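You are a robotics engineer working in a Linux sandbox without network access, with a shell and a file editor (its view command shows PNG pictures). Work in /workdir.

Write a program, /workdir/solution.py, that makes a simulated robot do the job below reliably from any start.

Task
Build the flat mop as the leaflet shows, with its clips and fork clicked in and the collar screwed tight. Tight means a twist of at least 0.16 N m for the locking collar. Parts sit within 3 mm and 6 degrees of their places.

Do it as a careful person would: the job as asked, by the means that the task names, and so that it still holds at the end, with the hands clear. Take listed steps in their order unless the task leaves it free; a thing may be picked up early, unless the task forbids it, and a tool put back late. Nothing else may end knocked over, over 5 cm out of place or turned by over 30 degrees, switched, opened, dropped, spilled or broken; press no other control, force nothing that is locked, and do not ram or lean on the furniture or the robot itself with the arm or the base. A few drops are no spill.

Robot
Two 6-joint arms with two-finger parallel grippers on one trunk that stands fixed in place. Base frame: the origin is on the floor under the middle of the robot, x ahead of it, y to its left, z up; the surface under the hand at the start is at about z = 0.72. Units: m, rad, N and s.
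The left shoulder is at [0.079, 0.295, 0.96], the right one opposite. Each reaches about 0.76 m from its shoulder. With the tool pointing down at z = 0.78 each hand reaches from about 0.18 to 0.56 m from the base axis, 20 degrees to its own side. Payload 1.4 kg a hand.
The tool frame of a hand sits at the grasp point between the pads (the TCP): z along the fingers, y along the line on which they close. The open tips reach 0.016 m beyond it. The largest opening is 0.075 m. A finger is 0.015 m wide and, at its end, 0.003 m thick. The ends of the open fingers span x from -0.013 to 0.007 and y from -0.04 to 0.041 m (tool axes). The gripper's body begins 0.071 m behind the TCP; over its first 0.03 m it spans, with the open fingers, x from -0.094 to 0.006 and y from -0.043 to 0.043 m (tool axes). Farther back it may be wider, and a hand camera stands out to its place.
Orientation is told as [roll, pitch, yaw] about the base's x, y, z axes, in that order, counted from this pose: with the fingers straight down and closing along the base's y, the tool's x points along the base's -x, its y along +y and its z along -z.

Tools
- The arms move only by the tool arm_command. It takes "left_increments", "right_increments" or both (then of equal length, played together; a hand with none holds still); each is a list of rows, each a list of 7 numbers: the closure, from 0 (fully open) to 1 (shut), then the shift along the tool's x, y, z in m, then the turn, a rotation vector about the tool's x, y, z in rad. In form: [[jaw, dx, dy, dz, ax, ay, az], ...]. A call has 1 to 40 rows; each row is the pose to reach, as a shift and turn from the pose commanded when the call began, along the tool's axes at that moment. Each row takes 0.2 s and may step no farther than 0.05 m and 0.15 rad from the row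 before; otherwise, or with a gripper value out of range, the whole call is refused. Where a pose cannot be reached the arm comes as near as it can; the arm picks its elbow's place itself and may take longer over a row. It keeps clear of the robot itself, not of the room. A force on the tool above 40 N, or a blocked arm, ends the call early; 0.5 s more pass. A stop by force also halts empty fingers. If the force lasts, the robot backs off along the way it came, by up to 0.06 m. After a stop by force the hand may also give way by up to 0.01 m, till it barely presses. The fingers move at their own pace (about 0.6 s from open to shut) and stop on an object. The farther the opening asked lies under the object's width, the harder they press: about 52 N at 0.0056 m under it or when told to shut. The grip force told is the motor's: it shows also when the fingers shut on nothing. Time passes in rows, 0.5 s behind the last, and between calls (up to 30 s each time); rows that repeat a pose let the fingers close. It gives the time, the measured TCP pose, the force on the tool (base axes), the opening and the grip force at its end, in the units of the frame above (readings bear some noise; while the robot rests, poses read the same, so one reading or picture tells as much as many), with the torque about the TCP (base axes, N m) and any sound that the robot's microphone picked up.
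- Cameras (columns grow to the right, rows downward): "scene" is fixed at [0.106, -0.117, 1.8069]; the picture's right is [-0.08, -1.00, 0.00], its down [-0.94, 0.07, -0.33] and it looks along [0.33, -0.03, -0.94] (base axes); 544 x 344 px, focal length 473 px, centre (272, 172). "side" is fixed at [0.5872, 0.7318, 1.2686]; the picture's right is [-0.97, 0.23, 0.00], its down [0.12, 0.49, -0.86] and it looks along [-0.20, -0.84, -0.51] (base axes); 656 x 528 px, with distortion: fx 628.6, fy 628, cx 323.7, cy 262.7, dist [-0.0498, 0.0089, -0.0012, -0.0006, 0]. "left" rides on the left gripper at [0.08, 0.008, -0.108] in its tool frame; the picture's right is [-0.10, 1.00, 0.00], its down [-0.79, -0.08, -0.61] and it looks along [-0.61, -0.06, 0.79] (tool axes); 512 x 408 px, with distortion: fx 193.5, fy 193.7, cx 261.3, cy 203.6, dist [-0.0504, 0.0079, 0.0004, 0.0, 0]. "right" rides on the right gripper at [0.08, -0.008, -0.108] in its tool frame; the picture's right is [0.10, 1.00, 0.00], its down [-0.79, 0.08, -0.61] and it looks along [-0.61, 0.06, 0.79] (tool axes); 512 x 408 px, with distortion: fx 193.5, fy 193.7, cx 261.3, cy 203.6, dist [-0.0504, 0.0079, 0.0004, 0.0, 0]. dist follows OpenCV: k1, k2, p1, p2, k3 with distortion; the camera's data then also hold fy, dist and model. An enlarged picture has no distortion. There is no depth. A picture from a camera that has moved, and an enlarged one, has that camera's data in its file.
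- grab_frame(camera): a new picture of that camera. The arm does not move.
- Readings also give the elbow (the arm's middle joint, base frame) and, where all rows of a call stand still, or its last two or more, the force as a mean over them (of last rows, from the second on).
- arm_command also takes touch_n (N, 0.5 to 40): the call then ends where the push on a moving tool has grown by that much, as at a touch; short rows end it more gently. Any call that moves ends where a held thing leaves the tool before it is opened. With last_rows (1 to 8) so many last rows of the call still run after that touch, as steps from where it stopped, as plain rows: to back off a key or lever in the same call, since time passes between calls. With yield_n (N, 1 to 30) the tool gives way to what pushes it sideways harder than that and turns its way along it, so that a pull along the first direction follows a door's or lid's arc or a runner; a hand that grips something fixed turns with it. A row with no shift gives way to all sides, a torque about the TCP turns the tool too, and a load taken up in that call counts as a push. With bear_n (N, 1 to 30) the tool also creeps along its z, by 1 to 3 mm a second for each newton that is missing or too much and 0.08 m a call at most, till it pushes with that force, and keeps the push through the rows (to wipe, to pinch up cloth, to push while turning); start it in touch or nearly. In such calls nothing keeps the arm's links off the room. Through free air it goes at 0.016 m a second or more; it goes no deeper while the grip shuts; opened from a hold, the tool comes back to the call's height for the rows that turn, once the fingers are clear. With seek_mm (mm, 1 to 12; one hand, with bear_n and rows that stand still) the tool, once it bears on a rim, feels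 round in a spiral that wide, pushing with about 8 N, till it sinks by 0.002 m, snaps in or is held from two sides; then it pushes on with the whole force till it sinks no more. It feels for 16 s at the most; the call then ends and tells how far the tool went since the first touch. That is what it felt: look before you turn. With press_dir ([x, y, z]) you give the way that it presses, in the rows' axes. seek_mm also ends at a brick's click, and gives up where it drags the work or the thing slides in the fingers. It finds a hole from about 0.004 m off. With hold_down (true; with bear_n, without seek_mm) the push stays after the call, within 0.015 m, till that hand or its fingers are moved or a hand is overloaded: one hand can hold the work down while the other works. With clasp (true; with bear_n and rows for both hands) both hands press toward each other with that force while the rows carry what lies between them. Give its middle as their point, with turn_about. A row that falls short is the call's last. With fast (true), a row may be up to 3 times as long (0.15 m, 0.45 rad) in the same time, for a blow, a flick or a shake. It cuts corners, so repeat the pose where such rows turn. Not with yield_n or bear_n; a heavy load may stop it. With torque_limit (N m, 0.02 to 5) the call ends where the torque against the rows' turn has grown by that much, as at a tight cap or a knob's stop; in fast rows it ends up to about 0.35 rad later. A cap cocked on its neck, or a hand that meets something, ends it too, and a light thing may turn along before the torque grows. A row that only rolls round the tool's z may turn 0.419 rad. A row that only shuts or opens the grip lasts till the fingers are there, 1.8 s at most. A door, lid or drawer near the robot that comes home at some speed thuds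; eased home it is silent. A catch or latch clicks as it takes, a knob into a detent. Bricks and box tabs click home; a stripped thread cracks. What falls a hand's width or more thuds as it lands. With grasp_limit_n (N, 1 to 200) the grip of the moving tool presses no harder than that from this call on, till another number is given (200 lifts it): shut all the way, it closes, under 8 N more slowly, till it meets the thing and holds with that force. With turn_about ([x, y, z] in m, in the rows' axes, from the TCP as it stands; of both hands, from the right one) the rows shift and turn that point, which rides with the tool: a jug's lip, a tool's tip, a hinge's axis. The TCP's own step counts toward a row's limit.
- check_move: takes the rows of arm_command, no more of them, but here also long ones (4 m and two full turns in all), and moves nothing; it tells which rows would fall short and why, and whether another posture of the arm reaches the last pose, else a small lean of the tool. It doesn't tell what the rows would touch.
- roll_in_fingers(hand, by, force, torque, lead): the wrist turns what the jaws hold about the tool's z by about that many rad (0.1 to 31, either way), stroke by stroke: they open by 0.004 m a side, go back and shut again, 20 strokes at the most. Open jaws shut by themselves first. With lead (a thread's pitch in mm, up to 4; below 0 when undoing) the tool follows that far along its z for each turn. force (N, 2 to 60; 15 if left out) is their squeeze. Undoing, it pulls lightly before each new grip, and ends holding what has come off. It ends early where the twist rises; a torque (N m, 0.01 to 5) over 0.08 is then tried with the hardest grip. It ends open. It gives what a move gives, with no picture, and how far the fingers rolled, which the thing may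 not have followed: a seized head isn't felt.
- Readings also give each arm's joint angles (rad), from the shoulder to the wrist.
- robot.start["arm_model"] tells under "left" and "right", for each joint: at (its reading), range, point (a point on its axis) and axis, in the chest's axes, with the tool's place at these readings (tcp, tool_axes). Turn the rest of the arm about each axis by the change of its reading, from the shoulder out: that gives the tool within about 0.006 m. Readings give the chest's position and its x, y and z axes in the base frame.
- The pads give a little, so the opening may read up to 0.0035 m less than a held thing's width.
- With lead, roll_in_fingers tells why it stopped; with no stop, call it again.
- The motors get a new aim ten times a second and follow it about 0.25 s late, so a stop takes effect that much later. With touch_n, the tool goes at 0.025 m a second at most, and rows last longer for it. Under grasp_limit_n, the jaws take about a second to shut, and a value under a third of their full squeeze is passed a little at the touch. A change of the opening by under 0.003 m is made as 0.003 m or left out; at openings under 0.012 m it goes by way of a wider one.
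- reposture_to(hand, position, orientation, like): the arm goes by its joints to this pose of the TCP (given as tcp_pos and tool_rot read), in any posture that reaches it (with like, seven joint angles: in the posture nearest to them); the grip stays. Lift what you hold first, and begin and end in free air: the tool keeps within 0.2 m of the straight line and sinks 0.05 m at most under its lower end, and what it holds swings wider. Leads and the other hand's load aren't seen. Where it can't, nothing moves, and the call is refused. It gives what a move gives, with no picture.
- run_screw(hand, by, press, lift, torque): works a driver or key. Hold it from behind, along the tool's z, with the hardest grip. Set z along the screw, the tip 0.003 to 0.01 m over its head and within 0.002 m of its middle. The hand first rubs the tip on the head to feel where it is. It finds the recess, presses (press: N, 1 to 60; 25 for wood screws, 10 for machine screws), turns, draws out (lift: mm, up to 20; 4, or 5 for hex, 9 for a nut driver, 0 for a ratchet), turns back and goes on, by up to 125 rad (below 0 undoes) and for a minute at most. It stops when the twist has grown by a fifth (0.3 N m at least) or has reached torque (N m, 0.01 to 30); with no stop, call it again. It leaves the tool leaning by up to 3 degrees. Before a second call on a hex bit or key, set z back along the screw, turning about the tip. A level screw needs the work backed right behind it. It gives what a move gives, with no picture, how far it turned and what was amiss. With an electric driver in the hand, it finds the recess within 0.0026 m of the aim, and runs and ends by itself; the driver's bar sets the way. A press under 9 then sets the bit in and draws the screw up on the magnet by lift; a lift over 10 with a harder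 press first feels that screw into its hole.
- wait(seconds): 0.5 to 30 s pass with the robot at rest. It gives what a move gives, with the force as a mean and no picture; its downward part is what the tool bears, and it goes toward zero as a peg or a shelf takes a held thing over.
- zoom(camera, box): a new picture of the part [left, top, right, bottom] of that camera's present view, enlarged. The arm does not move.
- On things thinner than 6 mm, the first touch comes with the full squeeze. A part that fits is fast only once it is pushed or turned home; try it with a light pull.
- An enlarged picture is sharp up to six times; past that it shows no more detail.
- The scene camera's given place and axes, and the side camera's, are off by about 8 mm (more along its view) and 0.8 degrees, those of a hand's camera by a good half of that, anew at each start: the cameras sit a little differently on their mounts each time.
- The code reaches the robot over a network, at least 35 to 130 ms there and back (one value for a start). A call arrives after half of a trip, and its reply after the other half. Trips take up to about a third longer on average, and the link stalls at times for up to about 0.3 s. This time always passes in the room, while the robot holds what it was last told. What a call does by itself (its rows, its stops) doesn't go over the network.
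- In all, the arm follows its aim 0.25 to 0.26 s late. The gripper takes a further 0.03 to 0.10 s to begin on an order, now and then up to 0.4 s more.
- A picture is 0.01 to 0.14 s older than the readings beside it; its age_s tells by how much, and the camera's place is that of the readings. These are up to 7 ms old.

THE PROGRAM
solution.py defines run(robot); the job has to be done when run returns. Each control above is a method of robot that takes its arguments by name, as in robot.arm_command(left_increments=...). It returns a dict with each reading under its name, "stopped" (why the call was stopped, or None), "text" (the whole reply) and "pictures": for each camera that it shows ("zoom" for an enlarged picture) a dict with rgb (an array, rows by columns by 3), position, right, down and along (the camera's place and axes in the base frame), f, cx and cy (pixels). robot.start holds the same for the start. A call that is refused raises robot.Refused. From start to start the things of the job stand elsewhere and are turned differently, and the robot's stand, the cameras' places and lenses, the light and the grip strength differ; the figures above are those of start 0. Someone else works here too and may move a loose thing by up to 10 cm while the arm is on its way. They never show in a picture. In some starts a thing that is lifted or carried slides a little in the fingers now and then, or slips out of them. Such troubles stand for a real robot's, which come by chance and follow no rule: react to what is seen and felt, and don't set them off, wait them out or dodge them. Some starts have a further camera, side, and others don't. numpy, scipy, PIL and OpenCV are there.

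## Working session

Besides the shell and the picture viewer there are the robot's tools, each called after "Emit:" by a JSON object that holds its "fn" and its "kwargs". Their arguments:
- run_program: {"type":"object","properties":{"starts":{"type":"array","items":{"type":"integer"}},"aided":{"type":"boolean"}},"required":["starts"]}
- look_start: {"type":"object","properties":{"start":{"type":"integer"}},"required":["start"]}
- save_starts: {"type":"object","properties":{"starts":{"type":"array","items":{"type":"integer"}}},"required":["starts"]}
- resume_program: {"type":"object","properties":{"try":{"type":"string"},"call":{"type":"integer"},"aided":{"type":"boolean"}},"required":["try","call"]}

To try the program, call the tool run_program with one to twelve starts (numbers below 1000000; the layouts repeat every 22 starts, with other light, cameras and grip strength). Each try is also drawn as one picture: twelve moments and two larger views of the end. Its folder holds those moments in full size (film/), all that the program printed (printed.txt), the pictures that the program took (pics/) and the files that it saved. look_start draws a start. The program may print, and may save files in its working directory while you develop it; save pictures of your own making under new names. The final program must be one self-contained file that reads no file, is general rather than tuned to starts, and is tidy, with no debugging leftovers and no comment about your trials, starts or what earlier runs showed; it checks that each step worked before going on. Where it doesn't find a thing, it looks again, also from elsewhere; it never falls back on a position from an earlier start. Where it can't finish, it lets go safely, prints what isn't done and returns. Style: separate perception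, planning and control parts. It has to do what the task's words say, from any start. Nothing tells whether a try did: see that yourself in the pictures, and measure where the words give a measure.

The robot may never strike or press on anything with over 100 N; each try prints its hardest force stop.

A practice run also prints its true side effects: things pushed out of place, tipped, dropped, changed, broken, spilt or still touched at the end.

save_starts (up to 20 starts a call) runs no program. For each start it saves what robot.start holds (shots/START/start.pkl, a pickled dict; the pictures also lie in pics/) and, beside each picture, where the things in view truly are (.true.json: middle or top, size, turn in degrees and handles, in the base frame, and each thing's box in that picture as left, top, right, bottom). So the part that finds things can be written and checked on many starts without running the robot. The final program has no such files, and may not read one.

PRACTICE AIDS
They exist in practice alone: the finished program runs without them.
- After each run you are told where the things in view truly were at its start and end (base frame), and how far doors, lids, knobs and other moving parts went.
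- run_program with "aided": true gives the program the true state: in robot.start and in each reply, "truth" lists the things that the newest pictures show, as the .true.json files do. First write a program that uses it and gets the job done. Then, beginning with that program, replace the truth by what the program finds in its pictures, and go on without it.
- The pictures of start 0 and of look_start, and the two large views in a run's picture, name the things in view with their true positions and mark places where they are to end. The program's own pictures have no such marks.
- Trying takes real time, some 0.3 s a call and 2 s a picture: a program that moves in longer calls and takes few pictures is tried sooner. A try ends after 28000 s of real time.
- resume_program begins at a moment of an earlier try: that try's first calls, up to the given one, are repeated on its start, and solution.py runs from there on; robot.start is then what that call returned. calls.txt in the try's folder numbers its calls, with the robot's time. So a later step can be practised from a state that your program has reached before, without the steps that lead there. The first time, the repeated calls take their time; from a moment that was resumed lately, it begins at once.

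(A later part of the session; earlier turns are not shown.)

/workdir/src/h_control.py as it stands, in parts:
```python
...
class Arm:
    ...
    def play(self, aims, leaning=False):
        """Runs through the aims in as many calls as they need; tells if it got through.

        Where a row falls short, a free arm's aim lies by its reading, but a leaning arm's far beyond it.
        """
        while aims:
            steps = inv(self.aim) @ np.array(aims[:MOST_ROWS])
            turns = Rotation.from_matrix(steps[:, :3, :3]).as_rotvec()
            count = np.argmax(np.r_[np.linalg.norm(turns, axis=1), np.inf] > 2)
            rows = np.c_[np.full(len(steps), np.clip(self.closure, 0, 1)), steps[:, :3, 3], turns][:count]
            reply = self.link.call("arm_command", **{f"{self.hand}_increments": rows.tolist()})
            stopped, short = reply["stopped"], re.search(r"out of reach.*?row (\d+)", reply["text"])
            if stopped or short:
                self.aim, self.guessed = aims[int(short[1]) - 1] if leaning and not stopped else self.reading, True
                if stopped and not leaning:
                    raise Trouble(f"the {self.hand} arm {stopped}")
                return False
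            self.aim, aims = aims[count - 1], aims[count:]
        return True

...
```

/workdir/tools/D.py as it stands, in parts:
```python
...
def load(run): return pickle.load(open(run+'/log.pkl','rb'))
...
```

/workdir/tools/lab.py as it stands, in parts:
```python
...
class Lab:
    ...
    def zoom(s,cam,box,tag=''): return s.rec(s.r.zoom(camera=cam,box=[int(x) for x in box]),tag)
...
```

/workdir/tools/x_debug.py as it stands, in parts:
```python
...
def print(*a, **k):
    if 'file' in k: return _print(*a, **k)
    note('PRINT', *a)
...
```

Emit:
{"fn": "run_program", "kwargs": {"starts": [187,188,189,190,191,192,193,194,195,196,197,198]}}

```text
start 187: the program ran to its end; ended at 1374 s after 853 calls; force stops 0; side effects: none; picture: runs/100_start187/film.png
truly, at the start (base frame, m): mop plate middle [0.487, -0.126, 0.729], turned 3.0 degrees; handle socket middle [0.414, -0.275, 0.759], turned 55.0 degrees; pivot pin middle [0.487, -0.262, 0.728], turned 123.0 degrees; handle tube middle [0.532, -0.391, 0.834], turned -70.0 degrees; cloth clip middle [0.533, -0.023, 0.73], turned -131.0 degrees; cloth clip middle [0.455, 0.165, 0.73], turned -172.0 degrees; cloth clip middle [0.455, -0.004, 0.73], turned -124.0 degrees; cloth clip middle [0.71, 0.095, 0.73], turned 50.0 degrees; swivel fork middle [0.63, 0.086, 0.736], turned 49.0 degrees; locking collar middle [0.295, -0.412, 0.733], turned 42.0 degrees; brown card box lid flap middle [0.533, 0.275, 0.721], turned to 0.0 degrees (shut 90.0, open 0.0); brown card box right lid wing middle [0.432, 0.371, 0.721], turned to 0.0 degrees (shut 90.0, open 0.0); brown card box lid middle [0.533, 0.374, 0.721], turned to 0.0 degrees (shut 90.0, open 0.0); handle stand middle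 [0.532, -0.391, 0.745], turned -70.0 degrees; brown card box right back ear middle [0.422, 0.478, 0.721], turned to 0.0 degrees (shut 90.0, open 0.0)
truly, at the end (base frame, m): mop plate middle [0.489, -0.125, 0.729], turned 2.0 degrees; handle socket middle [0.489, -0.125, 0.783], turned -1.0 degrees; pivot pin middle [0.478, -0.125, 0.762], turned -178.0 degrees; handle tube middle [0.489, -0.125, 0.888], turned -45.0 degrees; cloth clip middle [0.584, -0.099, 0.739], turned -143.0 degrees; cloth clip middle [0.394, -0.105, 0.739], turned -136.0 degrees; cloth clip middle [0.585, -0.145, 0.739], turned -150.0 degrees; cloth clip middle [0.395, -0.151, 0.739], turned 20.0 degrees; swivel fork middle [0.489, -0.125, 0.751], turned -178.0 degrees; locking collar middle [0.489, -0.125, 0.817], turned -174.0 degrees; brown card box right lid wing middle [0.432, 0.371, 0.721], turned to 0.0 degrees (shut 90.0, open 0.0); brown card box right back ear middle [0.422, 0.478, 0.721], turned to 0.0 degrees (shut 90.0, open 0.0); handle stand middle [0.532, -0.391, 0.745], turned -70.0 degrees; brown card box right side middle [0.422, 0.587, 0.721], turned to 0.0 degrees (shut 90.0, open 0.0); brown card box lid middle [0.533, 0.374, 0.721], turned to 0.0 degrees (shut 90.0, open 0.0); brown card box lid flap middle [0.533, 0.275, 0.721], turned to 0.0 degrees (shut 90.0, open 0.0)
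truly, parts that move: brown card box lid flap turns from 90 (shut) to 0 (open) degrees: 0 at the start, 0 to 0 on the way, 0 at the end; brown card box right lid wing turns from 90 (shut) to 0 (open) degrees: 0 at the start, 0 to 0 on the way, 0 at the end; brown card box lid turns from 90 (shut) to 0 (open) degrees: 0 at the start, 0 to 0 on the way, 0 at the end; brown card box right back ear turns from 90 (shut) to 0 (open) degrees: 0 at the start, 0 to 0 on the way, 0 at the end; brown card box right side turns from 90 (shut) to 0 (open) degrees: 0 at the start, 0 to 0 on the way, 0 at the end; brown card box left lid wing turns from 90 (shut) to 0 (open) degrees: 0 at the start, 0 to 0 on the way, 0 at the end; brown card box back wall turns from 90 (shut) to 0 (open) degrees: -0 at the start, -0 to -0 on the way, -0 at the end; brown card box left back ear turns from 90 (shut) to 0 (open) degrees: 0 at the start, 0 to 0 on the way, 0 at the end
The clip has clicked in.
The clip has clicked in.
The clip has clicked in.
The clip has clicked in.
The fork has clicked in.
The socket is on.
The pin is on.
The tube is on.
The collar is on.
The collar has taken a twist of 0.23 N m.
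Done.

start 188: the program ran to its end; ended at 1849 s after 1068 calls; force stops 0; side effects: none; picture: runs/100_start188/film.png
truly, at the start (base frame, m): mop plate middle [0.373, 0.054, 0.729], turned 75.0 degrees; handle socket middle [0.576, -0.122, 0.759], turned -88.0 degrees; pivot pin middle [0.543, -0.319, 0.728], turned -37.0 degrees; handle tube middle [0.602, -0.199, 0.834], turned -77.0 degrees; cloth clip middle [0.539, 0.019, 0.73], turned 41.0 degrees; cloth clip middle [0.524, 0.306, 0.73], turned 4.0 degrees; cloth clip middle [0.733, 0.169, 0.73], turned -70.0 degrees; cloth clip middle [0.471, 0.306, 0.73], turned 158.0 degrees; swivel fork middle [0.313, 0.282, 0.736], turned -175.0 degrees; locking collar middle [0.37, -0.148, 0.733], turned 111.0 degrees; handle stand middle [0.602, -0.199, 0.745], turned -77.0 degrees
truly, at the end (base frame, m): mop plate middle [0.37, 0.057, 0.729], turned 74.0 degrees; handle socket middle [0.37, 0.057, 0.783], turned -109.0 degrees; pivot pin middle [0.373, 0.068, 0.762], turned 74.0 degrees; handle tube middle [0.369, 0.057, 0.888], turned -40.0 degrees; cloth clip middle [0.418, 0.142, 0.739], turned -28.0 degrees; cloth clip middle [0.322, -0.029, 0.739], turned 122.0 degrees; cloth clip middle [0.373, 0.154, 0.739], turned -163.0 degrees; cloth clip middle [0.366, -0.041, 0.739], turned 176.0 degrees; swivel fork middle [0.37, 0.057, 0.751], turned 74.0 degrees; locking collar middle [0.37, 0.057, 0.817], turned -146.0 degrees; brown card box right lid wing middle [0.482, 0.521, 0.721], turned to 0.0 degrees (shut 90.0, open 0.0)
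truly, parts that move: brown card box right lid wing turns from 90 (shut) to 0 (open) degrees: 0 at the start, 0 to 0 on the way, 0 at the end; brown card box lid flap turns from 90 (shut) to 0 (open) degrees: 0 at the start, 0 to 0 on the way, 0 at the end; brown card box lid turns from 90 (shut) to 0 (open) degrees: 0 at the start, 0 to 0 on the way, 0 at the end; brown card box left lid wing turns from 90 (shut) to 0 (open) degrees: 0 at the start, 0 to 0 on the way, 0 at the end; brown card box right back ear turns from 90 (shut) to 0 (open) degrees: 0 at the start, 0 to 0 on the way, 0 at the end; brown card box back wall turns from 90 (shut) to 0 (open) degrees: -0 at the start, -0 to -0 on the way, -0 at the end; brown card box right side turns from 90 (shut) to 0 (open) degrees: 0 at the start, 0 to 0 on the way, 0 at the end
The clip has clicked in.
The clip has clicked in.
The clip has clicked in.
The clip has clicked in.
The fork has clicked in.
The socket is on.
The pin is on.
The tube is on.
Trouble: the collar is not where it was.
Trouble: the collar has slid too far in the fingers.
Trouble: the collar has slid too far in the fingers.
The collar is on.
The collar has taken a twist of 0.20 N m.
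Done.

start 189: the program ran to its end; ended at 703 s after 470 calls; force stops 0; side effects: fm pin is still touched; picture: runs/100_start189/film.png
truly, at the start (base frame, m): mop plate middle [0.402, -0.19, 0.729], turned -93.0 degrees; handle socket middle [0.576, -0.238, 0.759], turned 36.0 degrees; pivot pin middle [0.584, -0.079, 0.728], turned 1.0 degrees; handle tube middle [0.488, -0.466, 0.834], turned -112.0 degrees; cloth clip middle [0.488, 0.098, 0.73], turned -113.0 degrees; cloth clip middle [0.498, 0.015, 0.73], turned 145.0 degrees; cloth clip middle [0.465, 0.154, 0.73], turned -157.0 degrees; cloth clip middle [0.411, -0.009, 0.73], turned 130.0 degrees; swivel fork middle [0.291, 0.109, 0.736], turned -96.0 degrees; locking collar middle [0.46, -0.382, 0.733], turned -95.0 degrees; brown card box right lid wing middle [0.432, 0.321, 0.721], turned to 0.0 degrees (shut 90.0, open 0.0); brown card box lid flap middle [0.533, 0.225, 0.721], turned to 0.0 degrees (shut 90.0, open 0.0); brown card box lid middle [0.533, 0.324, 0.721], turned to 0.0 degrees (shut 90.0, open 0.0); handle stand middle [0.488, -0.466, 0.745], turned -112.0 degrees; brown card box right back ear middle [0.422, 0.428, 0.721], turned to 0.0 degrees (shut 90.0, open 0.0); brown card box left lid wing middle [0.634, 0.321, 0.721], turned to 0.0 degrees (shut 90.0, open 0.0)
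truly, at the end (base frame, m): mop plate middle [0.401, -0.189, 0.729], turned -93.0 degrees; handle socket middle [0.402, -0.189, 0.783], turned 85.0 degrees; pivot pin middle [0.245, -0.364, 1.025], turned 160.0 degrees; handle tube middle [0.488, -0.466, 0.834], turned -112.0 degrees; cloth clip middle [0.429, -0.095, 0.739], turned -125.0 degrees; cloth clip middle [0.419, -0.285, 0.739], turned 24.0 degrees; cloth clip middle [0.383, -0.093, 0.739], turned -110.0 degrees; cloth clip middle [0.374, -0.283, 0.739], turned -19.0 degrees; swivel fork middle [0.401, -0.189, 0.751], turned 88.0 degrees; locking collar middle [0.46, -0.382, 0.733], turned -95.0 degrees; brown card box right back ear middle [0.422, 0.428, 0.721], turned to 0.0 degrees (shut 90.0, open 0.0); brown card box right lid wing middle [0.432, 0.321, 0.721], turned to 0.0 degrees (shut 90.0, open 0.0); brown card box right side middle [0.422, 0.537, 0.721], turned to 0.0 degrees (shut 90.0, open 0.0); handle stand middle [0.488, -0.466, 0.745], turned -112.0 degrees; brown card box lid middle [0.533, 0.324, 0.721], turned to 0.0 degrees (shut 90.0, open 0.0); brown card box back wall middle [0.533, 0.428, 0.721], turned to -0.0 degrees (shut 90.0, open 0.0)
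truly, parts that move: brown card box right lid wing turns from 90 (shut) to 0 (open) degrees: 0 at the start, 0 to 0 on the way, 0 at the end; brown card box lid flap turns from 90 (shut) to 0 (open) degrees: 0 at the start, 0 to 0 on the way, 0 at the end; brown card box lid turns from 90 (shut) to 0 (open) degrees: 0 at the start, 0 to 0 on the way, 0 at the end; brown card box right back ear turns from 90 (shut) to 0 (open) degrees: 0 at the start, 0 to 0 on the way, 0 at the end; brown card box left lid wing turns from 90 (shut) to 0 (open) degrees: 0 at the start, 0 to 0 on the way, 0 at the end; brown card box right side turns from 90 (shut) to 0 (open) degrees: 0 at the start, 0 to 0 on the way, 0 at the end; brown card box back wall turns from 90 (shut) to 0 (open) degrees: -0 at the start, -0 to -0 on the way, -0 at the end
The clip has clicked in.
The clip has clicked in.
The clip has clicked in.
The clip has clicked in.
The fork has clicked in.
The socket is on.
Trouble: the pin has slid too far in the fingers.
The socket is on.
Trouble: there is no place for the pin.
Trouble: there is no place for the pin.
Trouble: there is no place for the pin.
Trouble: there is no place for the pin.
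Trouble: there is no place for the pin.
Trouble: there is no place for the pin.
Trouble: there is no place for the pin.
Trouble: there is no place for the pin.
Trouble: there is no place for the pin.
Not done: fit the socket, fit the pin, fit the tube, fit the collar, tighten the collar, set the pin square

start 190: the program ran to its end; ended at 1607 s after 990 calls; force stops 0; side effects: none; picture: runs/100_start190/film.png
truly, at the start (base frame, m): mop plate middle [0.361, -0.063, 0.729], turned 101.0 degrees; handle socket middle [0.529, -0.49, 0.759], turned -115.0 degrees; pivot pin middle [0.513, -0.134, 0.728], turned -142.0 degrees; handle tube middle [0.581, -0.301, 0.834], turned -69.0 degrees; cloth clip middle [0.527, -0.202, 0.73], turned -1.0 degrees; cloth clip middle [0.624, -0.187, 0.73], turned 148.0 degrees; cloth clip middle [0.322, 0.168, 0.73], turned -55.0 degrees; cloth clip middle [0.701, -0.078, 0.73], turned 152.0 degrees; swivel fork middle [0.628, 0.168, 0.736], turned -105.0 degrees; locking collar middle [0.314, -0.265, 0.733], turned -151.0 degrees; handle stand middle [0.581, -0.301, 0.745], turned -69.0 degrees; brown card box right lid wing middle [0.432, 0.371, 0.721], turned to 0.0 degrees (shut 90.0, open 0.0); brown card box lid flap middle [0.533, 0.275, 0.721], turned to 0.0 degrees (shut 90.0, open 0.0)
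truly, at the end (base frame, m): mop plate middle [0.351, -0.045, 0.729], turned 99.0 degrees; handle socket middle [0.351, -0.045, 0.783], turned -83.0 degrees; pivot pin middle [0.353, -0.056, 0.762], turned -80.0 degrees; handle tube middle [0.35, -0.045, 0.888], turned -25.0 degrees; cloth clip middle [0.389, -0.135, 0.739], turned -167.0 degrees; cloth clip middle [0.358, 0.052, 0.739], turned -126.0 degrees; cloth clip middle [0.343, -0.143, 0.739], turned -47.0 degrees; cloth clip middle [0.313, 0.045, 0.739], turned 114.0 degrees; swivel fork middle [0.351, -0.045, 0.751], turned 99.0 degrees; locking collar middle [0.351, -0.045, 0.817], turned -123.0 degrees; brown card box right lid wing middle [0.432, 0.371, 0.721], turned to 0.0 degrees (shut 90.0, open 0.0); brown card box right back ear middle [0.422, 0.478, 0.721], turned to 0.0 degrees (shut 90.0, open 0.0); brown card box right side middle [0.422, 0.587, 0.721], turned to 0.0 degrees (shut 90.0, open 0.0); brown card box lid middle [0.533, 0.374, 0.721], turned to 0.0 degrees (shut 90.0, open 0.0); brown card box lid flap middle [0.533, 0.275, 0.721], turned to 0.0 degrees (shut 90.0, open 0.0); brown card box back wall middle [0.533, 0.478, 0.721], turned to -0.0 degrees (shut 90.0, open 0.0)
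truly, parts that move: brown card box right lid wing turns from 90 (shut) to 0 (open) degrees: 0 at the start, 0 to 0 on the way, 0 at the end; brown card box lid flap turns from 90 (shut) to 0 (open) degrees: 0 at the start, 0 to 0 on the way, 0 at the end; brown card box right back ear turns from 90 (shut) to 0 (open) degrees: 0 at the start, 0 to 0 on the way, 0 at the end; brown card box right side turns from 90 (shut) to 0 (open) degrees: 0 at the start, 0 to 0 on the way, 0 at the end; brown card box lid turns from 90 (shut) to 0 (open) degrees: 0 at the start, 0 to 0 on the way, 0 at the end; brown card box back wall turns from 90 (shut) to 0 (open) degrees: -0 at the start, -0 to -0 on the way, -0 at the end; brown card box left lid wing turns from 90 (shut) to 0 (open) degrees: 0 at the start, 0 to 0 on the way, 0 at the end; brown card box left back ear turns from 90 (shut) to 0 (open) degrees: 0 at the start, 0 to 0 on the way, 0 at the end
The clip has clicked in.
The clip has clicked in.
The clip has clicked in.
Trouble: the clip is not where it was.
The clip has clicked in.
The fork has clicked in.
The socket is on.
The pin is on.
The tube is on.
The collar is on.
The collar has taken a twist of 0.23 N m.
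Done.

start 191: the program ran to its end; ended at 1564 s after 980 calls; force stops 0; side effects: none; picture: runs/100_start191/film.png
truly, at the start (base frame, m): mop plate middle [0.336, -0.196, 0.729], turned 100.0 degrees; handle socket middle [0.271, -0.532, 0.759], turned 78.0 degrees; pivot pin middle [0.371, -0.461, 0.728], turned 5.0 degrees; handle tube middle [0.477, -0.374, 0.834], turned -86.0 degrees; cloth clip middle [0.535, -0.153, 0.73], turned -170.0 degrees; cloth clip middle [0.571, -0.287, 0.73], turned 52.0 degrees; cloth clip middle [0.496, -0.262, 0.73], turned -126.0 degrees; cloth clip middle [0.582, 0.065, 0.73], turned 173.0 degrees; swivel fork middle [0.459, -0.04, 0.736], turned -127.0 degrees; locking collar middle [0.401, -0.594, 0.733], turned -150.0 degrees; brown card box right back ear middle [0.422, 0.378, 0.721], turned to 0.0 degrees (shut 90.0, open 0.0); brown card box right lid wing middle [0.432, 0.271, 0.721], turned to 0.0 degrees (shut 90.0, open 0.0); brown card box right side middle [0.422, 0.487, 0.721], turned to 0.0 degrees (shut 90.0, open 0.0); brown card box back wall middle [0.533, 0.378, 0.721], turned to -0.0 degrees (shut 90.0, open 0.0); brown card box lid middle [0.533, 0.274, 0.721], turned to 0.0 degrees (shut 90.0, open 0.0); brown card box middle [0.533, 0.487, 0.721], turned 180.0 degrees
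truly, at the end (base frame, m): mop plate middle [0.337, -0.197, 0.729], turned 99.0 degrees; handle socket middle [0.337, -0.197, 0.783], turned 96.0 degrees; pivot pin middle [0.339, -0.208, 0.762], turned -81.0 degrees; handle tube middle [0.337, -0.197, 0.888], turned 151.0 degrees; cloth clip middle [0.375, -0.287, 0.739], turned -83.0 degrees; cloth clip middle [0.329, -0.295, 0.739], turned -117.0 degrees; cloth clip middle [0.345, -0.1, 0.739], turned -158.0 degrees; cloth clip middle [0.3, -0.107, 0.739], turned 114.0 degrees; swivel fork middle [0.337, -0.197, 0.751], turned -81.0 degrees; locking collar middle [0.337, -0.197, 0.817], turned -92.0 degrees; brown card box right back ear middle [0.422, 0.378, 0.721], turned to 0.0 degrees (shut 90.0, open 0.0); handle stand middle [0.477, -0.373, 0.745], turned -86.0 degrees; brown card box right lid wing middle [0.432, 0.271, 0.721], turned to 0.0 degrees (shut 90.0, open 0.0); brown card box right side middle [0.422, 0.487, 0.721], turned to 0.0 degrees (shut 90.0, open 0.0); brown card box right front ear middle [0.422, 0.597, 0.721], turned to -0.0 degrees (shut 90.0, open 0.0); brown card box back wall middle [0.533, 0.378, 0.721], turned to -0.0 degrees (shut 90.0, open 0.0)
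truly, parts that move: brown card box right back ear turns from 90 (shut) to 0 (open) degrees: 0 at the start, 0 to 0 on the way, 0 at the end; brown card box right lid wing turns from 90 (shut) to 0 (open) degrees: 0 at the start, 0 to 0 on the way, 0 at the end; brown card box right side turns from 90 (shut) to 0 (open) degrees: 0 at the start, 0 to 0 on the way, 0 at the end; brown card box back wall turns from 90 (shut) to 0 (open) degrees: -0 at the start, -0 to -0 on the way, -0 at the end; brown card box lid turns from 90 (shut) to 0 (open) degrees: 0 at the start, 0 to 0 on the way, 0 at the end; brown card box right front ear turns from 90 (shut) to 0 (open) degrees: -0 at the start, -0 to -0 on the way, -0 at the end; brown card box lid flap turns from 90 (shut) to 0 (open) degrees: 0 at the start, 0 to 0 on the way, 0 at the end; brown card box left lid wing turns from 90 (shut) to 0 (open) degrees: 0 at the start, 0 to 0 on the way, 0 at the end
The clip has clicked in.
The clip has clicked in.
The clip has clicked in.
The clip has clicked in.
Trouble: the fork is not where it was.
The fork has clicked in.
The socket is on.
The pin is on.
The tube is on.
The collar is on.
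The collar has taken a twist of 0.24 N m.
Done.

start 192: the program ran to its end; ended at 1774 s after 1070 calls; force stops 0; side effects: none; picture: runs/100_start192/film.png
truly, at the start (base frame, m): mop plate middle [0.458, -0.11, 0.729], turned -90.0 degrees; handle socket middle [0.449, -0.364, 0.759], turned 6.0 degrees; pivot pin middle [0.582, 0.001, 0.728], turned -64.0 degrees; handle tube middle [0.536, -0.329, 0.834], turned -80.0 degrees; cloth clip middle [0.365, 0.102, 0.73], turned 53.0 degrees; cloth clip middle [0.417, 0.19, 0.73], turned 40.0 degrees; cloth clip middle [0.505, 0.125, 0.73], turned -10.0 degrees; cloth clip middle [0.634, -0.078, 0.73], turned -130.0 degrees; swivel fork middle [0.354, -0.129, 0.736], turned -28.0 degrees; locking collar middle [0.679, -0.343, 0.733], turned -31.0 degrees; brown card box lid flap middle [0.533, 0.275, 0.721], turned to 0.0 degrees (shut 90.0, open 0.0); brown card box right lid wing middle [0.432, 0.371, 0.721], turned to 0.0 degrees (shut 90.0, open 0.0); brown card box lid middle [0.533, 0.374, 0.721], turned to 0.0 degrees (shut 90.0, open 0.0); handle stand middle [0.536, -0.329, 0.745], turned -80.0 degrees; brown card box right back ear middle [0.422, 0.478, 0.721], turned to 0.0 degrees (shut 90.0, open 0.0); brown card box left lid wing middle [0.634, 0.371, 0.721], turned to 0.0 degrees (shut 90.0, open 0.0)
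truly, at the end (base frame, m): mop plate middle [0.452, -0.117, 0.729], turned -90.0 degrees; handle socket middle [0.452, -0.117, 0.783], turned 88.0 degrees; pivot pin middle [0.452, -0.107, 0.762], turned 91.0 degrees; handle tube middle [0.452, -0.117, 0.888], turned 166.0 degrees; cloth clip middle [0.474, -0.213, 0.739], turned 160.0 degrees; cloth clip middle [0.43, -0.022, 0.739], turned 92.0 degrees; cloth clip middle [0.476, -0.023, 0.739], turned 132.0 degrees; cloth clip middle [0.428, -0.212, 0.739], turned -76.0 degrees; swivel fork middle [0.452, -0.117, 0.751], turned -89.0 degrees; locking collar middle [0.452, -0.117, 0.817], turned 20.0 degrees; brown card box right lid wing middle [0.432, 0.371, 0.721], turned to 0.0 degrees (shut 90.0, open 0.0); brown card box right back ear middle [0.422, 0.478, 0.721], turned to 0.0 degrees (shut 90.0, open 0.0); handle stand middle [0.536, -0.329, 0.745], turned -80.0 degrees; brown card box right side middle [0.422, 0.587, 0.721], turned to 0.0 degrees (shut 90.0, open 0.0); brown card box lid middle [0.533, 0.374, 0.721], turned to 0.0 degrees (shut 90.0, open 0.0); brown card box lid flap middle [0.533, 0.275, 0.721], turned to 0.0 degrees (shut 90.0, open 0.0)
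truly, parts that move: brown card box lid flap turns from 90 (shut) to 0 (open) degrees: 0 at the start, 0 to 0 on the way, 0 at the end; brown card box right lid wing turns from 90 (shut) to 0 (open) degrees: 0 at the start, 0 to 0 on the way, 0 at the end; brown card box lid turns from 90 (shut) to 0 (open) degrees: 0 at the start, 0 to 0 on the way, 0 at the end; brown card box right back ear turns from 90 (shut) to 0 (open) degrees: 0 at the start, 0 to 0 on the way, 0 at the end; brown card box left lid wing turns from 90 (shut) to 0 (open) degrees: 0 at the start, 0 to 0 on the way, 0 at the end; brown card box right side turns from 90 (shut) to 0 (open) degrees: 0 at the start, 0 to 0 on the way, 0 at the end; brown card box back wall turns from 90 (shut) to 0 (open) degrees: -0 at the start, -0 to -0 on the way, -0 at the end
The clip has clicked in.
The clip has clicked in.
The clip has clicked in.
The clip has clicked in.
Trouble: the right arm stopped in row 6 (right hand): the held thing left the tool; the commanded pose is now the measured one.
The fork has clicked in.
The socket is on.
Trouble: the pin does not go in.
The socket is on.
The pin is on.
The tube is on.
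The collar is on.
The collar has taken a twist of 0.23 N m.
Done.

start 193: the program ran to its end; ended at 1505 s after 950 calls; force stops 0; side effects: none; picture: runs/100_start193/film.png
truly, at the start (base frame, m): mop plate middle [0.355, -0.061, 0.729], turned -108.0 degrees; handle socket middle [0.562, -0.376, 0.759], turned 77.0 degrees; pivot pin middle [0.651, 0.089, 0.728], turned -133.0 degrees; handle tube middle [0.604, -0.179, 0.834], turned -54.0 degrees; cloth clip middle [0.515, 0.02, 0.73], turned 121.0 degrees; cloth clip middle [0.376, 0.167, 0.73], turned 158.0 degrees; cloth clip middle [0.655, 0.177, 0.73], turned 112.0 degrees; cloth clip middle [0.514, 0.22, 0.73], turned 83.0 degrees; swivel fork middle [0.446, 0.163, 0.736], turned -55.0 degrees; locking collar middle [0.333, -0.279, 0.733], turned -98.0 degrees; brown card box lid flap middle [0.533, 0.375, 0.721], turned to 0.0 degrees (shut 90.0, open 0.0); brown card box right lid wing middle [0.432, 0.471, 0.721], turned to 0.0 degrees (shut 90.0, open 0.0); handle stand middle [0.604, -0.179, 0.745], turned -54.0 degrees
truly, at the end (base frame, m): mop plate middle [0.345, -0.07, 0.729], turned -109.0 degrees; handle socket middle [0.345, -0.07, 0.783], turned 68.0 degrees; pivot pin middle [0.349, -0.06, 0.762], turned 71.0 degrees; handle tube middle [0.345, -0.07, 0.888], turned 11.0 degrees; cloth clip middle [0.398, 0.012, 0.739], turned 104.0 degrees; cloth clip middle [0.336, -0.167, 0.739], turned -163.0 degrees; cloth clip middle [0.354, 0.027, 0.739], turned 162.0 degrees; cloth clip middle [0.292, -0.152, 0.739], turned -159.0 degrees; swivel fork middle [0.345, -0.07, 0.751], turned 71.0 degrees; locking collar middle [0.345, -0.07, 0.817],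 turned -90.0 degrees; brown card box right lid wing middle [0.432, 0.471, 0.721], turned to 0.0 degrees (shut 90.0, open 0.0); brown card box right back ear middle [0.422, 0.578, 0.721], turned to 0.0 degrees (shut 90.0, open 0.0); brown card box lid flap middle [0.533, 0.375, 0.721], turned to 0.0 degrees (shut 90.0, open 0.0); brown card box lid middle [0.533, 0.474, 0.721], turned to 0.0 degrees (shut 90.0, open 0.0)
truly, parts that move: brown card box lid flap turns from 90 (shut) to 0 (open) degrees: 0 at the start, 0 to 0 on the way, 0 at the end; brown card box right lid wing turns from 90 (shut) to 0 (open) degrees: 0 at the start, 0 to 0 on the way, 0 at the end; brown card box right back ear turns from 90 (shut) to 0 (open) degrees: 0 at the start, 0 to 0 on the way, 0 at the end; brown card box lid turns from 90 (shut) to 0 (open) degrees: 0 at the start, 0 to 0 on the way, 0 at the end; brown card box left lid wing turns from 90 (shut) to 0 (open) degrees: 0 at the start, 0 to 0 on the way, 0 at the end; brown card box left back ear turns from 90 (shut) to 0 (open) degrees: 0 at the start, 0 to 0 on the way, 0 at the end; brown card box back wall turns from 90 (shut) to 0 (open) degrees: -0 at the start, -0 to -0 on the way, -0 at the end
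The clip has clicked in.
The clip has clicked in.
The clip has clicked in.
The clip has clicked in.
The fork has clicked in.
The socket is on.
The pin is on.
The tube is on.
The collar is on.
The collar has taken a twist of 0.22 N m.
Done.

start 194: the program ran to its end; ended at 1482 s after 910 calls; force stops 0; side effects: none; picture: runs/100_start194/film.png
truly, at the start (base frame, m): mop plate middle [0.385, -0.1, 0.729], turned -82.0 degrees; handle socket middle [0.444, 0.133, 0.759], turned 97.0 degrees; pivot pin middle [0.337, 0.261, 0.728], turned -135.0 degrees; handle tube middle [0.523, -0.194, 0.834], turned -111.0 degrees; cloth clip middle [0.641, 0.208, 0.73], turned 152.0 degrees; cloth clip middle [0.56, 0.081, 0.73], turned -29.0 degrees; cloth clip middle [0.536, 0.243, 0.73], turned -160.0 degrees; cloth clip middle [0.37, 0.42, 0.73], turned -66.0 degrees; swivel fork middle [0.341, 0.116, 0.736], turned 115.0 degrees; locking collar middle [0.626, -0.009, 0.733], turned 86.0 degrees; handle stand middle [0.523, -0.194, 0.745], turned -111.0 degrees; brown card box lid flap middle [0.533, 0.475, 0.721], turned to 0.0 degrees (shut 90.0, open 0.0); brown card box right lid wing middle [0.432, 0.571, 0.721], turned to 0.0 degrees (shut 90.0, open 0.0)
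truly, at the end (base frame, m): mop plate middle [0.38, -0.102, 0.729], turned -83.0 degrees; handle socket middle [0.38, -0.102, 0.783], turned 94.0 degrees; pivot pin middle [0.381, -0.113, 0.762], turned -82.0 degrees; handle tube middle [0.38, -0.103, 0.888], turned -115.0 degrees; cloth clip middle [0.391, -0.005, 0.739], turned 94.0 degrees; cloth clip middle [0.345, -0.011, 0.739], turned -69.0 degrees; cloth clip middle [0.368, -0.2, 0.739], turned -150.0 degrees; cloth clip middle [0.414, -0.194, 0.739], turned -84.0 degrees; swivel fork middle [0.38, -0.102, 0.751], turned 97.0 degrees; locking collar middle [0.38, -0.102, 0.817], turned 81.0 degrees; brown card box right lid wing middle [0.432, 0.571, 0.721], turned to 0.0 degrees (shut 90.0, open 0.0); handle stand middle [0.523, -0.194, 0.745], turned -111.0 degrees; brown card box lid flap middle [0.533, 0.475, 0.721], turned to 0.0 degrees (shut 90.0, open 0.0)
truly, parts that move: brown card box lid flap turns from 90 (shut) to 0 (open) degrees: 0 at the start, 0 to 0 on the way, 0 at the end; brown card box right lid wing turns from 90 (shut) to 0 (open) degrees: 0 at the start, 0 to 0 on the way, 0 at the end; brown card box left lid wing turns from 90 (shut) to 0 (open) degrees: 0 at the start, 0 to 0 on the way, 0 at the end; brown card box lid turns from 90 (shut) to 0 (open) degrees: 0 at the start, 0 to 0 on the way, 0 at the end; brown card box back wall turns from 90 (shut) to 0 (open) degrees: -0 at the start, -0 to -0 on the way, -0 at the end; brown card box right back ear turns from 90 (shut) to 0 (open) degrees: 0 at the start, 0 to 0 on the way, 0 at the end
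The clip has clicked in.
The clip has clicked in.
The clip has clicked in.
The clip has clicked in.
The fork has clicked in.
The socket is on.
The pin is on.
The tube is on.
The collar is on.
The collar has taken a twist of 0.22 N m.
Done.

start 195: the program ran to its end; ended at 1377 s after 814 calls; force stops 0; side effects: none; picture: runs/100_start195/film.png
truly, at the start (base frame, m): mop plate middle [0.382, -0.069, 0.729], turned 158.0 degrees; handle socket middle [0.653, -0.023, 0.759], turned -83.0 degrees; pivot pin middle [0.594, -0.396, 0.728], turned 161.0 degrees; handle tube middle [0.545, -0.261, 0.834], turned -61.0 degrees; cloth clip middle [0.344, 0.193, 0.73], turned 14.0 degrees; cloth clip middle [0.688, 0.231, 0.73], turned -14.0 degrees; cloth clip middle [0.588, -0.158, 0.73], turned 56.0 degrees; cloth clip middle [0.46, 0.163, 0.73], turned 111.0 degrees; swivel fork middle [0.548, 0.07, 0.736], turned 178.0 degrees; locking collar middle [0.5, -0.381, 0.733], turned -7.0 degrees; handle stand middle [0.545, -0.261, 0.745], turned -61.0 degrees; brown card box lid flap middle [0.583, 0.325, 0.721], turned to 0.0 degrees (shut 90.0, open 0.0); brown card box right lid wing middle [0.482, 0.421, 0.721], turned to 0.0 degrees (shut 90.0, open 0.0)
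truly, at the end (base frame, m): mop plate middle [0.382, -0.07, 0.729], turned 157.0 degrees; handle socket middle [0.382, -0.07, 0.783], turned -26.0 degrees; pivot pin middle [0.393, -0.074, 0.762], turned -23.0 degrees; handle tube middle [0.382, -0.07, 0.888], turned 177.0 degrees; cloth clip middle [0.461, -0.128, 0.739], turned -57.0 degrees; cloth clip middle [0.303, -0.012, 0.739], turned -15.0 degrees; cloth clip middle [0.285, -0.054, 0.739], turned 179.0 degrees; cloth clip middle [0.478, -0.086, 0.738], turned 173.0 degrees; swivel fork middle [0.382, -0.07, 0.751], turned -23.0 degrees; locking collar middle [0.382, -0.07, 0.817], turned -29.0 degrees; brown card box right lid wing middle [0.482, 0.421, 0.721], turned to 0.0 degrees (shut 90.0, open 0.0); brown card box right back ear middle [0.472, 0.528, 0.721], turned to 0.0 degrees (shut 90.0, open 0.0); handle stand middle [0.546, -0.261, 0.745], turned -61.0 degrees
truly, parts that move: brown card box lid flap turns from 90 (shut) to 0 (open) degrees: 0 at the start, 0 to 0 on the way, 0 at the end; brown card box right lid wing turns from 90 (shut) to 0 (open) degrees: 0 at the start, 0 to 0 on the way, 0 at the end; brown card box right back ear turns from 90 (shut) to 0 (open) degrees: 0 at the start, 0 to 0 on the way, 0 at the end; brown card box lid turns from 90 (shut) to 0 (open) degrees: 0 at the start, 0 to 0 on the way, 0 at the end; brown card box left lid wing turns from 90 (shut) to 0 (open) degrees: 0 at the start, 0 to 0 on the way, 0 at the end; brown card box left back ear turns from 90 (shut) to 0 (open) degrees: 0 at the start, 0 to 0 on the way, 0 at the end; brown card box back wall turns from 90 (shut) to 0 (open) degrees: -0 at the start, -0 to -0 on the way, -0 at the end
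The clip has clicked in.
The clip has clicked in.
The clip has clicked in.
The clip has clicked in.
The fork has clicked in.
The socket is on.
The pin is on.
The tube is on.
The collar is on.
The collar has taken a twist of 0.23 N m.
Done.

start 196: the program ran to its end; ended at 1503 s after 932 calls; force stops 0; side effects: none; picture: runs/100_start196/film.png
truly, at the start (base frame, m): mop plate middle [0.387, -0.145, 0.729], turned -89.0 degrees; handle socket middle [0.491, -0.117, 0.759], turned -68.0 degrees; pivot pin middle [0.546, 0.022, 0.728], turned 151.0 degrees; handle tube middle [0.448, -0.359, 0.834], turned -98.0 degrees; cloth clip middle [0.503, 0.107, 0.73], turned -140.0 degrees; cloth clip middle [0.429, 0.057, 0.73], turned -156.0 degrees; cloth clip middle [0.584, -0.232, 0.73], turned -83.0 degrees; cloth clip middle [0.607, -0.126, 0.73], turned -57.0 degrees; swivel fork middle [0.26, -0.018, 0.736], turned -130.0 degrees; locking collar middle [0.545, -0.333, 0.733], turned -104.0 degrees; brown card box right back ear middle [0.422, 0.428, 0.721], turned to 0.0 degrees (shut 90.0, open 0.0); brown card box right side middle [0.422, 0.537, 0.721], turned to 0.0 degrees (shut 90.0, open 0.0); brown card box right lid wing middle [0.432, 0.321, 0.721], turned to 0.0 degrees (shut 90.0, open 0.0); handle stand middle [0.448, -0.359, 0.745], turned -98.0 degrees; brown card box back wall middle [0.533, 0.428, 0.721], turned to -0.0 degrees (shut 90.0, open 0.0); brown card box right front ear middle [0.422, 0.646, 0.721], turned to -0.0 degrees (shut 90.0, open 0.0)
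truly, at the end (base frame, m): mop plate middle [0.38, -0.152, 0.729], turned -89.0 degrees; handle socket middle [0.38, -0.152, 0.783], turned 89.0 degrees; pivot pin middle [0.38, -0.14, 0.762], turned 92.0 degrees; handle tube middle [0.38, -0.152, 0.888], turned -46.0 degrees; cloth clip middle [0.405, -0.246, 0.739], turned 37.0 degrees; cloth clip middle [0.402, -0.056, 0.739], turned -128.0 degrees; cloth clip middle [0.356, -0.057, 0.739], turned -113.0 degrees; cloth clip middle [0.359, -0.247, 0.739], turned 13.0 degrees; swivel fork middle [0.38, -0.152, 0.751], turned 91.0 degrees; locking collar middle [0.38, -0.152, 0.817], turned -41.0 degrees; handle stand middle [0.448, -0.36, 0.745], turned -98.0 degrees; brown card box right back ear middle [0.422, 0.428, 0.721], turned to 0.0 degrees (shut 90.0, open 0.0); brown card box right lid wing middle [0.432, 0.321, 0.721], turned to 0.0 degrees (shut 90.0, open 0.0); brown card box right side middle [0.422, 0.537, 0.721], turned to 0.0 degrees (shut 90.0, open 0.0); brown card box lid middle [0.533, 0.324, 0.721], turned to 0.0 degrees (shut 90.0, open 0.0); brown card box back wall middle [0.533, 0.428, 0.721], turned to -0.0 degrees (shut 90.0, open 0.0)
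truly, parts that move: brown card box right back ear turns from 90 (shut) to 0 (open) degrees: 0 at the start, 0 to 0 on the way, 0 at the end; brown card box right side turns from 90 (shut) to 0 (open) degrees: 0 at the start, 0 to 0 on the way, 0 at the end; brown card box right lid wing turns from 90 (shut) to 0 (open) degrees: 0 at the start, 0 to 0 on the way, 0 at the end; brown card box back wall turns from 90 (shut) to 0 (open) degrees: -0 at the start, -0 to -0 on the way, -0 at the end; brown card box right front ear turns from 90 (shut) to 0 (open) degrees: -0 at the start, -0 to -0 on the way, -0 at the end; brown card box lid turns from 90 (shut) to 0 (open) degrees: 0 at the start, 0 to 0 on the way, 0 at the end; brown card box lid flap turns from 90 (shut) to 0 (open) degrees: 0 at the start, 0 to 0 on the way, 0 at the end; brown card box left lid wing turns from 90 (shut) to 0 (open) degrees: 0 at the start, 0 to 0 on the way, 0 at the end
The clip has clicked in.
The clip has clicked in.
The clip has clicked in.
The clip has clicked in.
The fork has clicked in.
The socket is on.
The pin is on.
The tube is on.
The collar is on.
The collar has taken a twist of 0.25 N m.
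Done.

start 197: the program ran to its end; ended at 1548 s after 912 calls; force stops 0; side effects: none; picture: runs/100_start197/film.png
truly, at the start (base frame, m): mop plate middle [0.355, -0.146, 0.729], turned -2.0 degrees; handle socket middle [0.501, -0.444, 0.759], turned 24.0 degrees; pivot pin middle [0.614, -0.129, 0.728], turned -179.0 degrees; handle tube middle [0.467, -0.291, 0.834], turned -107.0 degrees; cloth clip middle [0.472, -0.015, 0.73], turned -23.0 degrees; cloth clip middle [0.544, 0.009, 0.73], turned -151.0 degrees; cloth clip middle [0.506, 0.063, 0.73], turned -21.0 degrees; cloth clip middle [0.591, -0.182, 0.73], turned -13.0 degrees; swivel fork middle [0.459, 0.188, 0.736], turned 116.0 degrees; locking collar middle [0.48, -0.378, 0.733], turned 41.0 degrees; handle stand middle [0.467, -0.291, 0.745], turned -107.0 degrees; brown card box lid flap middle [0.533, 0.275, 0.721], turned to 0.0 degrees (shut 90.0, open 0.0); brown card box right lid wing middle [0.432, 0.371, 0.721], turned to 0.0 degrees (shut 90.0, open 0.0); brown card box lid middle [0.533, 0.374, 0.721], turned to 0.0 degrees (shut 90.0, open 0.0); brown card box right back ear middle [0.422, 0.478, 0.721], turned to 0.0 degrees (shut 90.0, open 0.0)
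truly, at the end (base frame, m): mop plate middle [0.352, -0.153, 0.729], turned -3.0 degrees; handle socket middle [0.352, -0.153, 0.783], turned -6.0 degrees; pivot pin middle [0.363, -0.153, 0.762], turned -3.0 degrees; handle tube middle [0.351, -0.153, 0.888], turned 122.0 degrees; cloth clip middle [0.448, -0.134, 0.739], turned -81.0 degrees; cloth clip middle [0.258, -0.125, 0.739], turned 83.0 degrees; cloth clip middle [0.256, -0.171, 0.739], turned 161.0 degrees; cloth clip middle [0.446, -0.18, 0.739], turned -35.0 degrees; swivel fork middle [0.352, -0.153, 0.751], turned -3.0 degrees; locking collar middle [0.352, -0.153, 0.817], turned -179.0 degrees; brown card box right lid wing middle [0.432, 0.371, 0.721], turned to 0.0 degrees (shut 90.0, open 0.0); handle stand middle [0.467, -0.291, 0.745], turned -107.0 degrees; brown card box right back ear middle [0.422, 0.478, 0.721], turned to 0.0 degrees (shut 90.0, open 0.0); brown card box right side middle [0.422, 0.587, 0.721], turned to 0.0 degrees (shut 90.0, open 0.0); brown card box lid middle [0.533, 0.374, 0.721], turned to 0.0 degrees (shut 90.0, open 0.0); brown card box lid flap middle [0.533, 0.275, 0.721], turned to 0.0 degrees (shut 90.0, open 0.0)
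truly, parts that move: brown card box lid flap turns from 90 (shut) to 0 (open) degrees: 0 at the start, 0 to 0 on the way, 0 at the end; brown card box right lid wing turns from 90 (shut) to 0 (open) degrees: 0 at the start, 0 to 0 on the way, 0 at the end; brown card box lid turns from 90 (shut) to 0 (open) degrees: 0 at the start, 0 to 0 on the way, 0 at the end; brown card box right back ear turns from 90 (shut) to 0 (open) degrees: 0 at the start, 0 to 0 on the way, 0 at the end; brown card box right side turns from 90 (shut) to 0 (open) degrees: 0 at the start, 0 to 0 on the way, 0 at the end; brown card box left lid wing turns from 90 (shut) to 0 (open) degrees: 0 at the start, 0 to 0 on the way, 0 at the end; brown card box back wall turns from 90 (shut) to 0 (open) degrees: -0 at the start, -0 to -0 on the way, -0 at the end
The clip has clicked in.
The clip has clicked in.
The clip has clicked in.
The clip has clicked in.
The fork has clicked in.
The socket is on.
The pin is on.
The tube is on.
The collar is on.
The collar has taken a twist of 0.20 N m.
Done.

start 198: the program ran to its end; ended at 1374 s after 858 calls; force stops 0; side effects: none; picture: runs/100_start198/film.png
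truly, at the start (base frame, m): mop plate middle [0.462, -0.093, 0.729], turned -89.0 degrees; handle socket middle [0.645, -0.103, 0.759], turned 95.0 degrees; pivot pin middle [0.448, 0.175, 0.728], turned 70.0 degrees; handle tube middle [0.508, -0.328, 0.834], turned -101.0 degrees; cloth clip middle [0.404, 0.083, 0.73], turned 164.0 degrees; cloth clip middle [0.634, -0.046, 0.73], turned 58.0 degrees; cloth clip middle [0.571, 0.071, 0.73], turned -161.0 degrees; cloth clip middle [0.392, 0.264, 0.73], turned -153.0 degrees; swivel fork middle [0.547, 0.167, 0.736], turned -36.0 degrees; locking collar middle [0.511, -0.432, 0.733], turned 143.0 degrees; brown card box lid flap middle [0.533, 0.325, 0.721], turned to 0.0 degrees (shut 90.0, open 0.0); brown card box right lid wing middle [0.432, 0.421, 0.721], turned to 0.0 degrees (shut 90.0, open 0.0); brown card box lid middle [0.533, 0.424, 0.721], turned to 0.0 degrees (shut 90.0, open 0.0); handle stand middle [0.508, -0.328, 0.745], turned -101.0 degrees; brown card box right back ear middle [0.422, 0.528, 0.721], turned to 0.0 degrees (shut 90.0, open 0.0); brown card box left lid wing middle [0.634, 0.421, 0.721], turned to 0.0 degrees (shut 90.0, open 0.0)
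truly, at the end (base frame, m): mop plate middle [0.461, -0.092, 0.729], turned -89.0 degrees; handle socket middle [0.461, -0.092, 0.783], turned 88.0 degrees; pivot pin middle [0.461, -0.104, 0.762], turned -89.0 degrees; handle tube middle [0.461, -0.092, 0.888], turned 157.0 degrees; cloth clip middle [0.437, 0.002, 0.739], turned 33.0 degrees; cloth clip middle [0.439, -0.188, 0.739], turned 109.0 degrees; cloth clip middle [0.483, 0.003, 0.739], turned 157.0 degrees; cloth clip middle [0.485, -0.187, 0.739], turned -63.0 degrees; swivel fork middle [0.461, -0.092, 0.751], turned 91.0 degrees; locking collar middle [0.461, -0.092, 0.817], turned -172.0 degrees; brown card box right lid wing middle [0.432, 0.421, 0.721], turned to 0.0 degrees (shut 90.0, open 0.0); brown card box right back ear middle [0.422, 0.528, 0.721], turned to 0.0 degrees (shut 90.0, open 0.0); handle stand middle [0.508, -0.328, 0.745], turned -101.0 degrees; brown card box lid flap middle [0.533, 0.325, 0.721], turned to 0.0 degrees (shut 90.0, open 0.0); brown card box lid middle [0.533, 0.424, 0.721], turned to 0.0 degrees (shut 90.0, open 0.0); brown card box right side middle [0.422, 0.637, 0.721], turned to 0.0 degrees (shut 90.0, open 0.0)
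truly, parts that move: brown card box lid flap turns from 90 (shut) to 0 (open) degrees: 0 at the start, 0 to 0 on the way, 0 at the end; brown card box right lid wing turns from 90 (shut) to 0 (open) degrees: 0 at the start, 0 to 0 on the way, 0 at the end; brown card box lid turns from 90 (shut) to 0 (open) degrees: 0 at the start, 0 to 0 on the way, 0 at the end; brown card box right back ear turns from 90 (shut) to 0 (open) degrees: 0 at the start, 0 to 0 on the way, 0 at the end; brown card box left lid wing turns from 90 (shut) to 0 (open) degrees: 0 at the start, 0 to 0 on the way, 0 at the end; brown card box right side turns from 90 (shut) to 0 (open) degrees: 0 at the start, 0 to 0 on the way, 0 at the end; brown card box back wall turns from 90 (shut) to 0 (open) degrees: -0 at the start, -0 to -0 on the way, -0 at the end; brown card box left back ear turns from 90 (shut) to 0 (open) degrees: 0 at the start, 0 to 0 on the way, 0 at the end
The clip has clicked in.
The clip has clicked in.
The clip has clicked in.
The clip has clicked in.
The fork has clicked in.
The socket is on.
The pin is on.
The tube is on.
The collar is on.
The collar has taken a twist of 0.25 N m.
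Done.
```

```bash
cd /workdir; sed -n 235,330p runs/100_start189/calls.txt | tr '\n' ';' | sed 's/arm_command/A/g; s/zoom/z/g; s/ s / /g'; echo; python - <<'E'
import json,glob
import numpy as np
L=[]
for f in sorted(glob.glob('runs/100_start189/pics/*zoom.json')):
    n=int(f.split('/')[-1].split('_')[0])
    d=json.load(open(f))
    if n>255 and d['position'][2]<1.5: L.append('%d %s %s %d'%(n, np.round(d['position'],2), np.round(d['along'],2), round(d['f'])))
print('\n'.join(L[:40]))
E
```

```text
235 376.1 z;236 382.0 A;237 382.1 z;238 384.4 A;239 387.1 A;240 388.5 A;241 389.5 A;242 392.1 A;243 392.2 z;244 393.5 A;245 398.2 A;246 402.0 A;247 404.2 A;248 404.3 z;249 406.7 A;250 408.9 A;251 411.1 A;252 412.9 A;253 414.3 A;254 415.9 A;255 417.7 A;256 417.8 z;257 423.4 A;258 424.6 A;259 426.8 A;260 426.9 z;261 427.2 z;262 429.6 A;263 429.7 z;264 430.0 z;265 432.3 A;266 434.5 A;267 436.7 A;268 439.0 A;269 439.1 z;270 439.3 z;271 441.4 A;272 443.9 A;273 445.9 A;274 447.7 A;275 450.7 A;276 451.7 A;277 454.4 A;278 454.4 z;279 454.7 z;280 460.1 A;281 463.4 A;282 463.5 z;283 469.4 A;284 469.5 z;285 470.9 A;286 475.1 A;287 477.4 A;288 477.5 z;289 480.4 A;290 482.6 A;291 484.8 A;292 487.0 A;293 488.8 A;294 490.2 A;295 491.8 A;296 493.6 A;297 493.7 z;298 497.5 A;299 499.7 A;300 499.8 z;301 500.1 z;302 502.6 A;303 504.8 A;304 504.9 z;305 505.2 z;306 507.6 A;307 510.0 A;308 511.6 A;309 513.0 A;310 514.0 A;311 516.7 A;312 516.8 z;313 517.1 z;314 520.3 A;315 524.6 A;316 526.8 A;317 526.9 z;318 529.5 A;319 531.8 A;320 534.0 A;321 535.8 A;322 537.2 A;323 538.2 A;324 540.0 A;325 540.1 z;326 547.2 A;327 548.6 A;328 548.7 z;329 551.4 A;330 553.6 A;
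257 [ 0.4  -0.21  0.92] [ 0.1  -0.57 -0.82] 258
258 [ 0.4  -0.21  0.92] [ 0.1  -0.57 -0.82] 1150
263 [0.21 0.12 0.92] [ 0.61 -0.16 -0.78] 735
271 [0.2  0.12 0.88] [ 0.59 -0.14 -0.79] 760
273 [0.43 0.19 0.88] [-0.03 -0.6  -0.8 ] 753
280 [0.43 0.19 0.91] [-0.04 -0.59 -0.81] 887
285 [0.41 0.18 0.92] [ 0.14 -0.06 -0.99] 707
294 [0.41 0.13 0.91] [ 0.12 -0.04 -0.99] 706
298 [ 0.25 -0.19  0.8 ] [ 0.99 -0.12 -0.03] 617
299 [ 0.25 -0.19  0.8 ] [ 0.99 -0.12 -0.03] 178
301 [ 0.25 -0.19  0.79] [ 0.99 -0.12 -0.01] 691
302 [ 0.25 -0.19  0.79] [ 0.99 -0.12 -0.01] 178
308 [ 0.25 -0.19  0.79] [ 0.99 -0.11 -0.01] 711
309 [ 0.25 -0.19  0.79] [ 0.99 -0.11 -0.01] 178
317 [ 0.2  -0.19  0.81] [ 0.99 -0.12 -0.02] 207
318 [ 0.2  -0.19  0.81] [ 0.99 -0.12 -0.02] 990
322 [ 0.4  -0.32  0.83] [ 0.9   0.43 -0.11] 551
324 [ 0.46 -0.03  0.84] [ 0.51 -0.86 -0.05] 688
328 [ 0.45 -0.26  0.92] [ 0.78  0.15 -0.61] 636
338 [ 0.47 -0.26  0.88] [ 0.78  0.15 -0.61] 555
341 [ 0.35 -0.29  0.91] [ 0.37  0.72 -0.59] 558
342 [ 0.35 -0.29  0.91] [ 0.37  0.72 -0.59] 317
345 [ 0.35 -0.29  0.91] [ 0.38  0.72 -0.58] 558
346 [ 0.35 -0.29  0.91] [ 0.38  0.72 -0.58] 346
354 [ 0.34 -0.31  0.93] [ 0.37  0.72 -0.59] 342
355 [ 0.34 -0.31  0.93] [ 0.37  0.72 -0.59] 786
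359 [ 0.44 -0.09  0.84] [ 0.92  0.07 -0.39] 958
368 [ 0.48 -0.09  0.81] [ 0.91  0.06 -0.4 ] 1159
371 [ 0.44 -0.12  0.8 ] [-0.53  0.79 -0.31] 1146
378 [ 0.45 -0.14  0.82] [-0.53  0.79 -0.3 ] 1153
384 [0.32 0.07 0.91] [ 0.3  -0.54 -0.79] 593
391 [0.33 0.06 0.87] [ 0.27 -0.54 -0.8 ] 542
395 [ 0.42 -0.18  0.88] [-0.08  0.58 -0.81] 377
396 [ 0.42 -0.18  0.88] [-0.08  0.58 -0.81] 178
402 [0.11 0.29 1.06] [ 0.91 -0.35 -0.21] 652
410 [ 0.11 -0.32  1.06] [ 0.9  -0.28 -0.34] 178
412 [ 0.31 -0.04  0.88] [ 0.48 -0.88 -0.06] 258
413 [ 0.31 -0.04  0.88] [ 0.48 -0.88 -0.06] 680
418 [0.11 0.29 1.06] [ 0.92 -0.35 -0.2 ] 646
426 [ 0.11 -0.32  1.06] [ 0.9  -0.28 -0.34] 178
```

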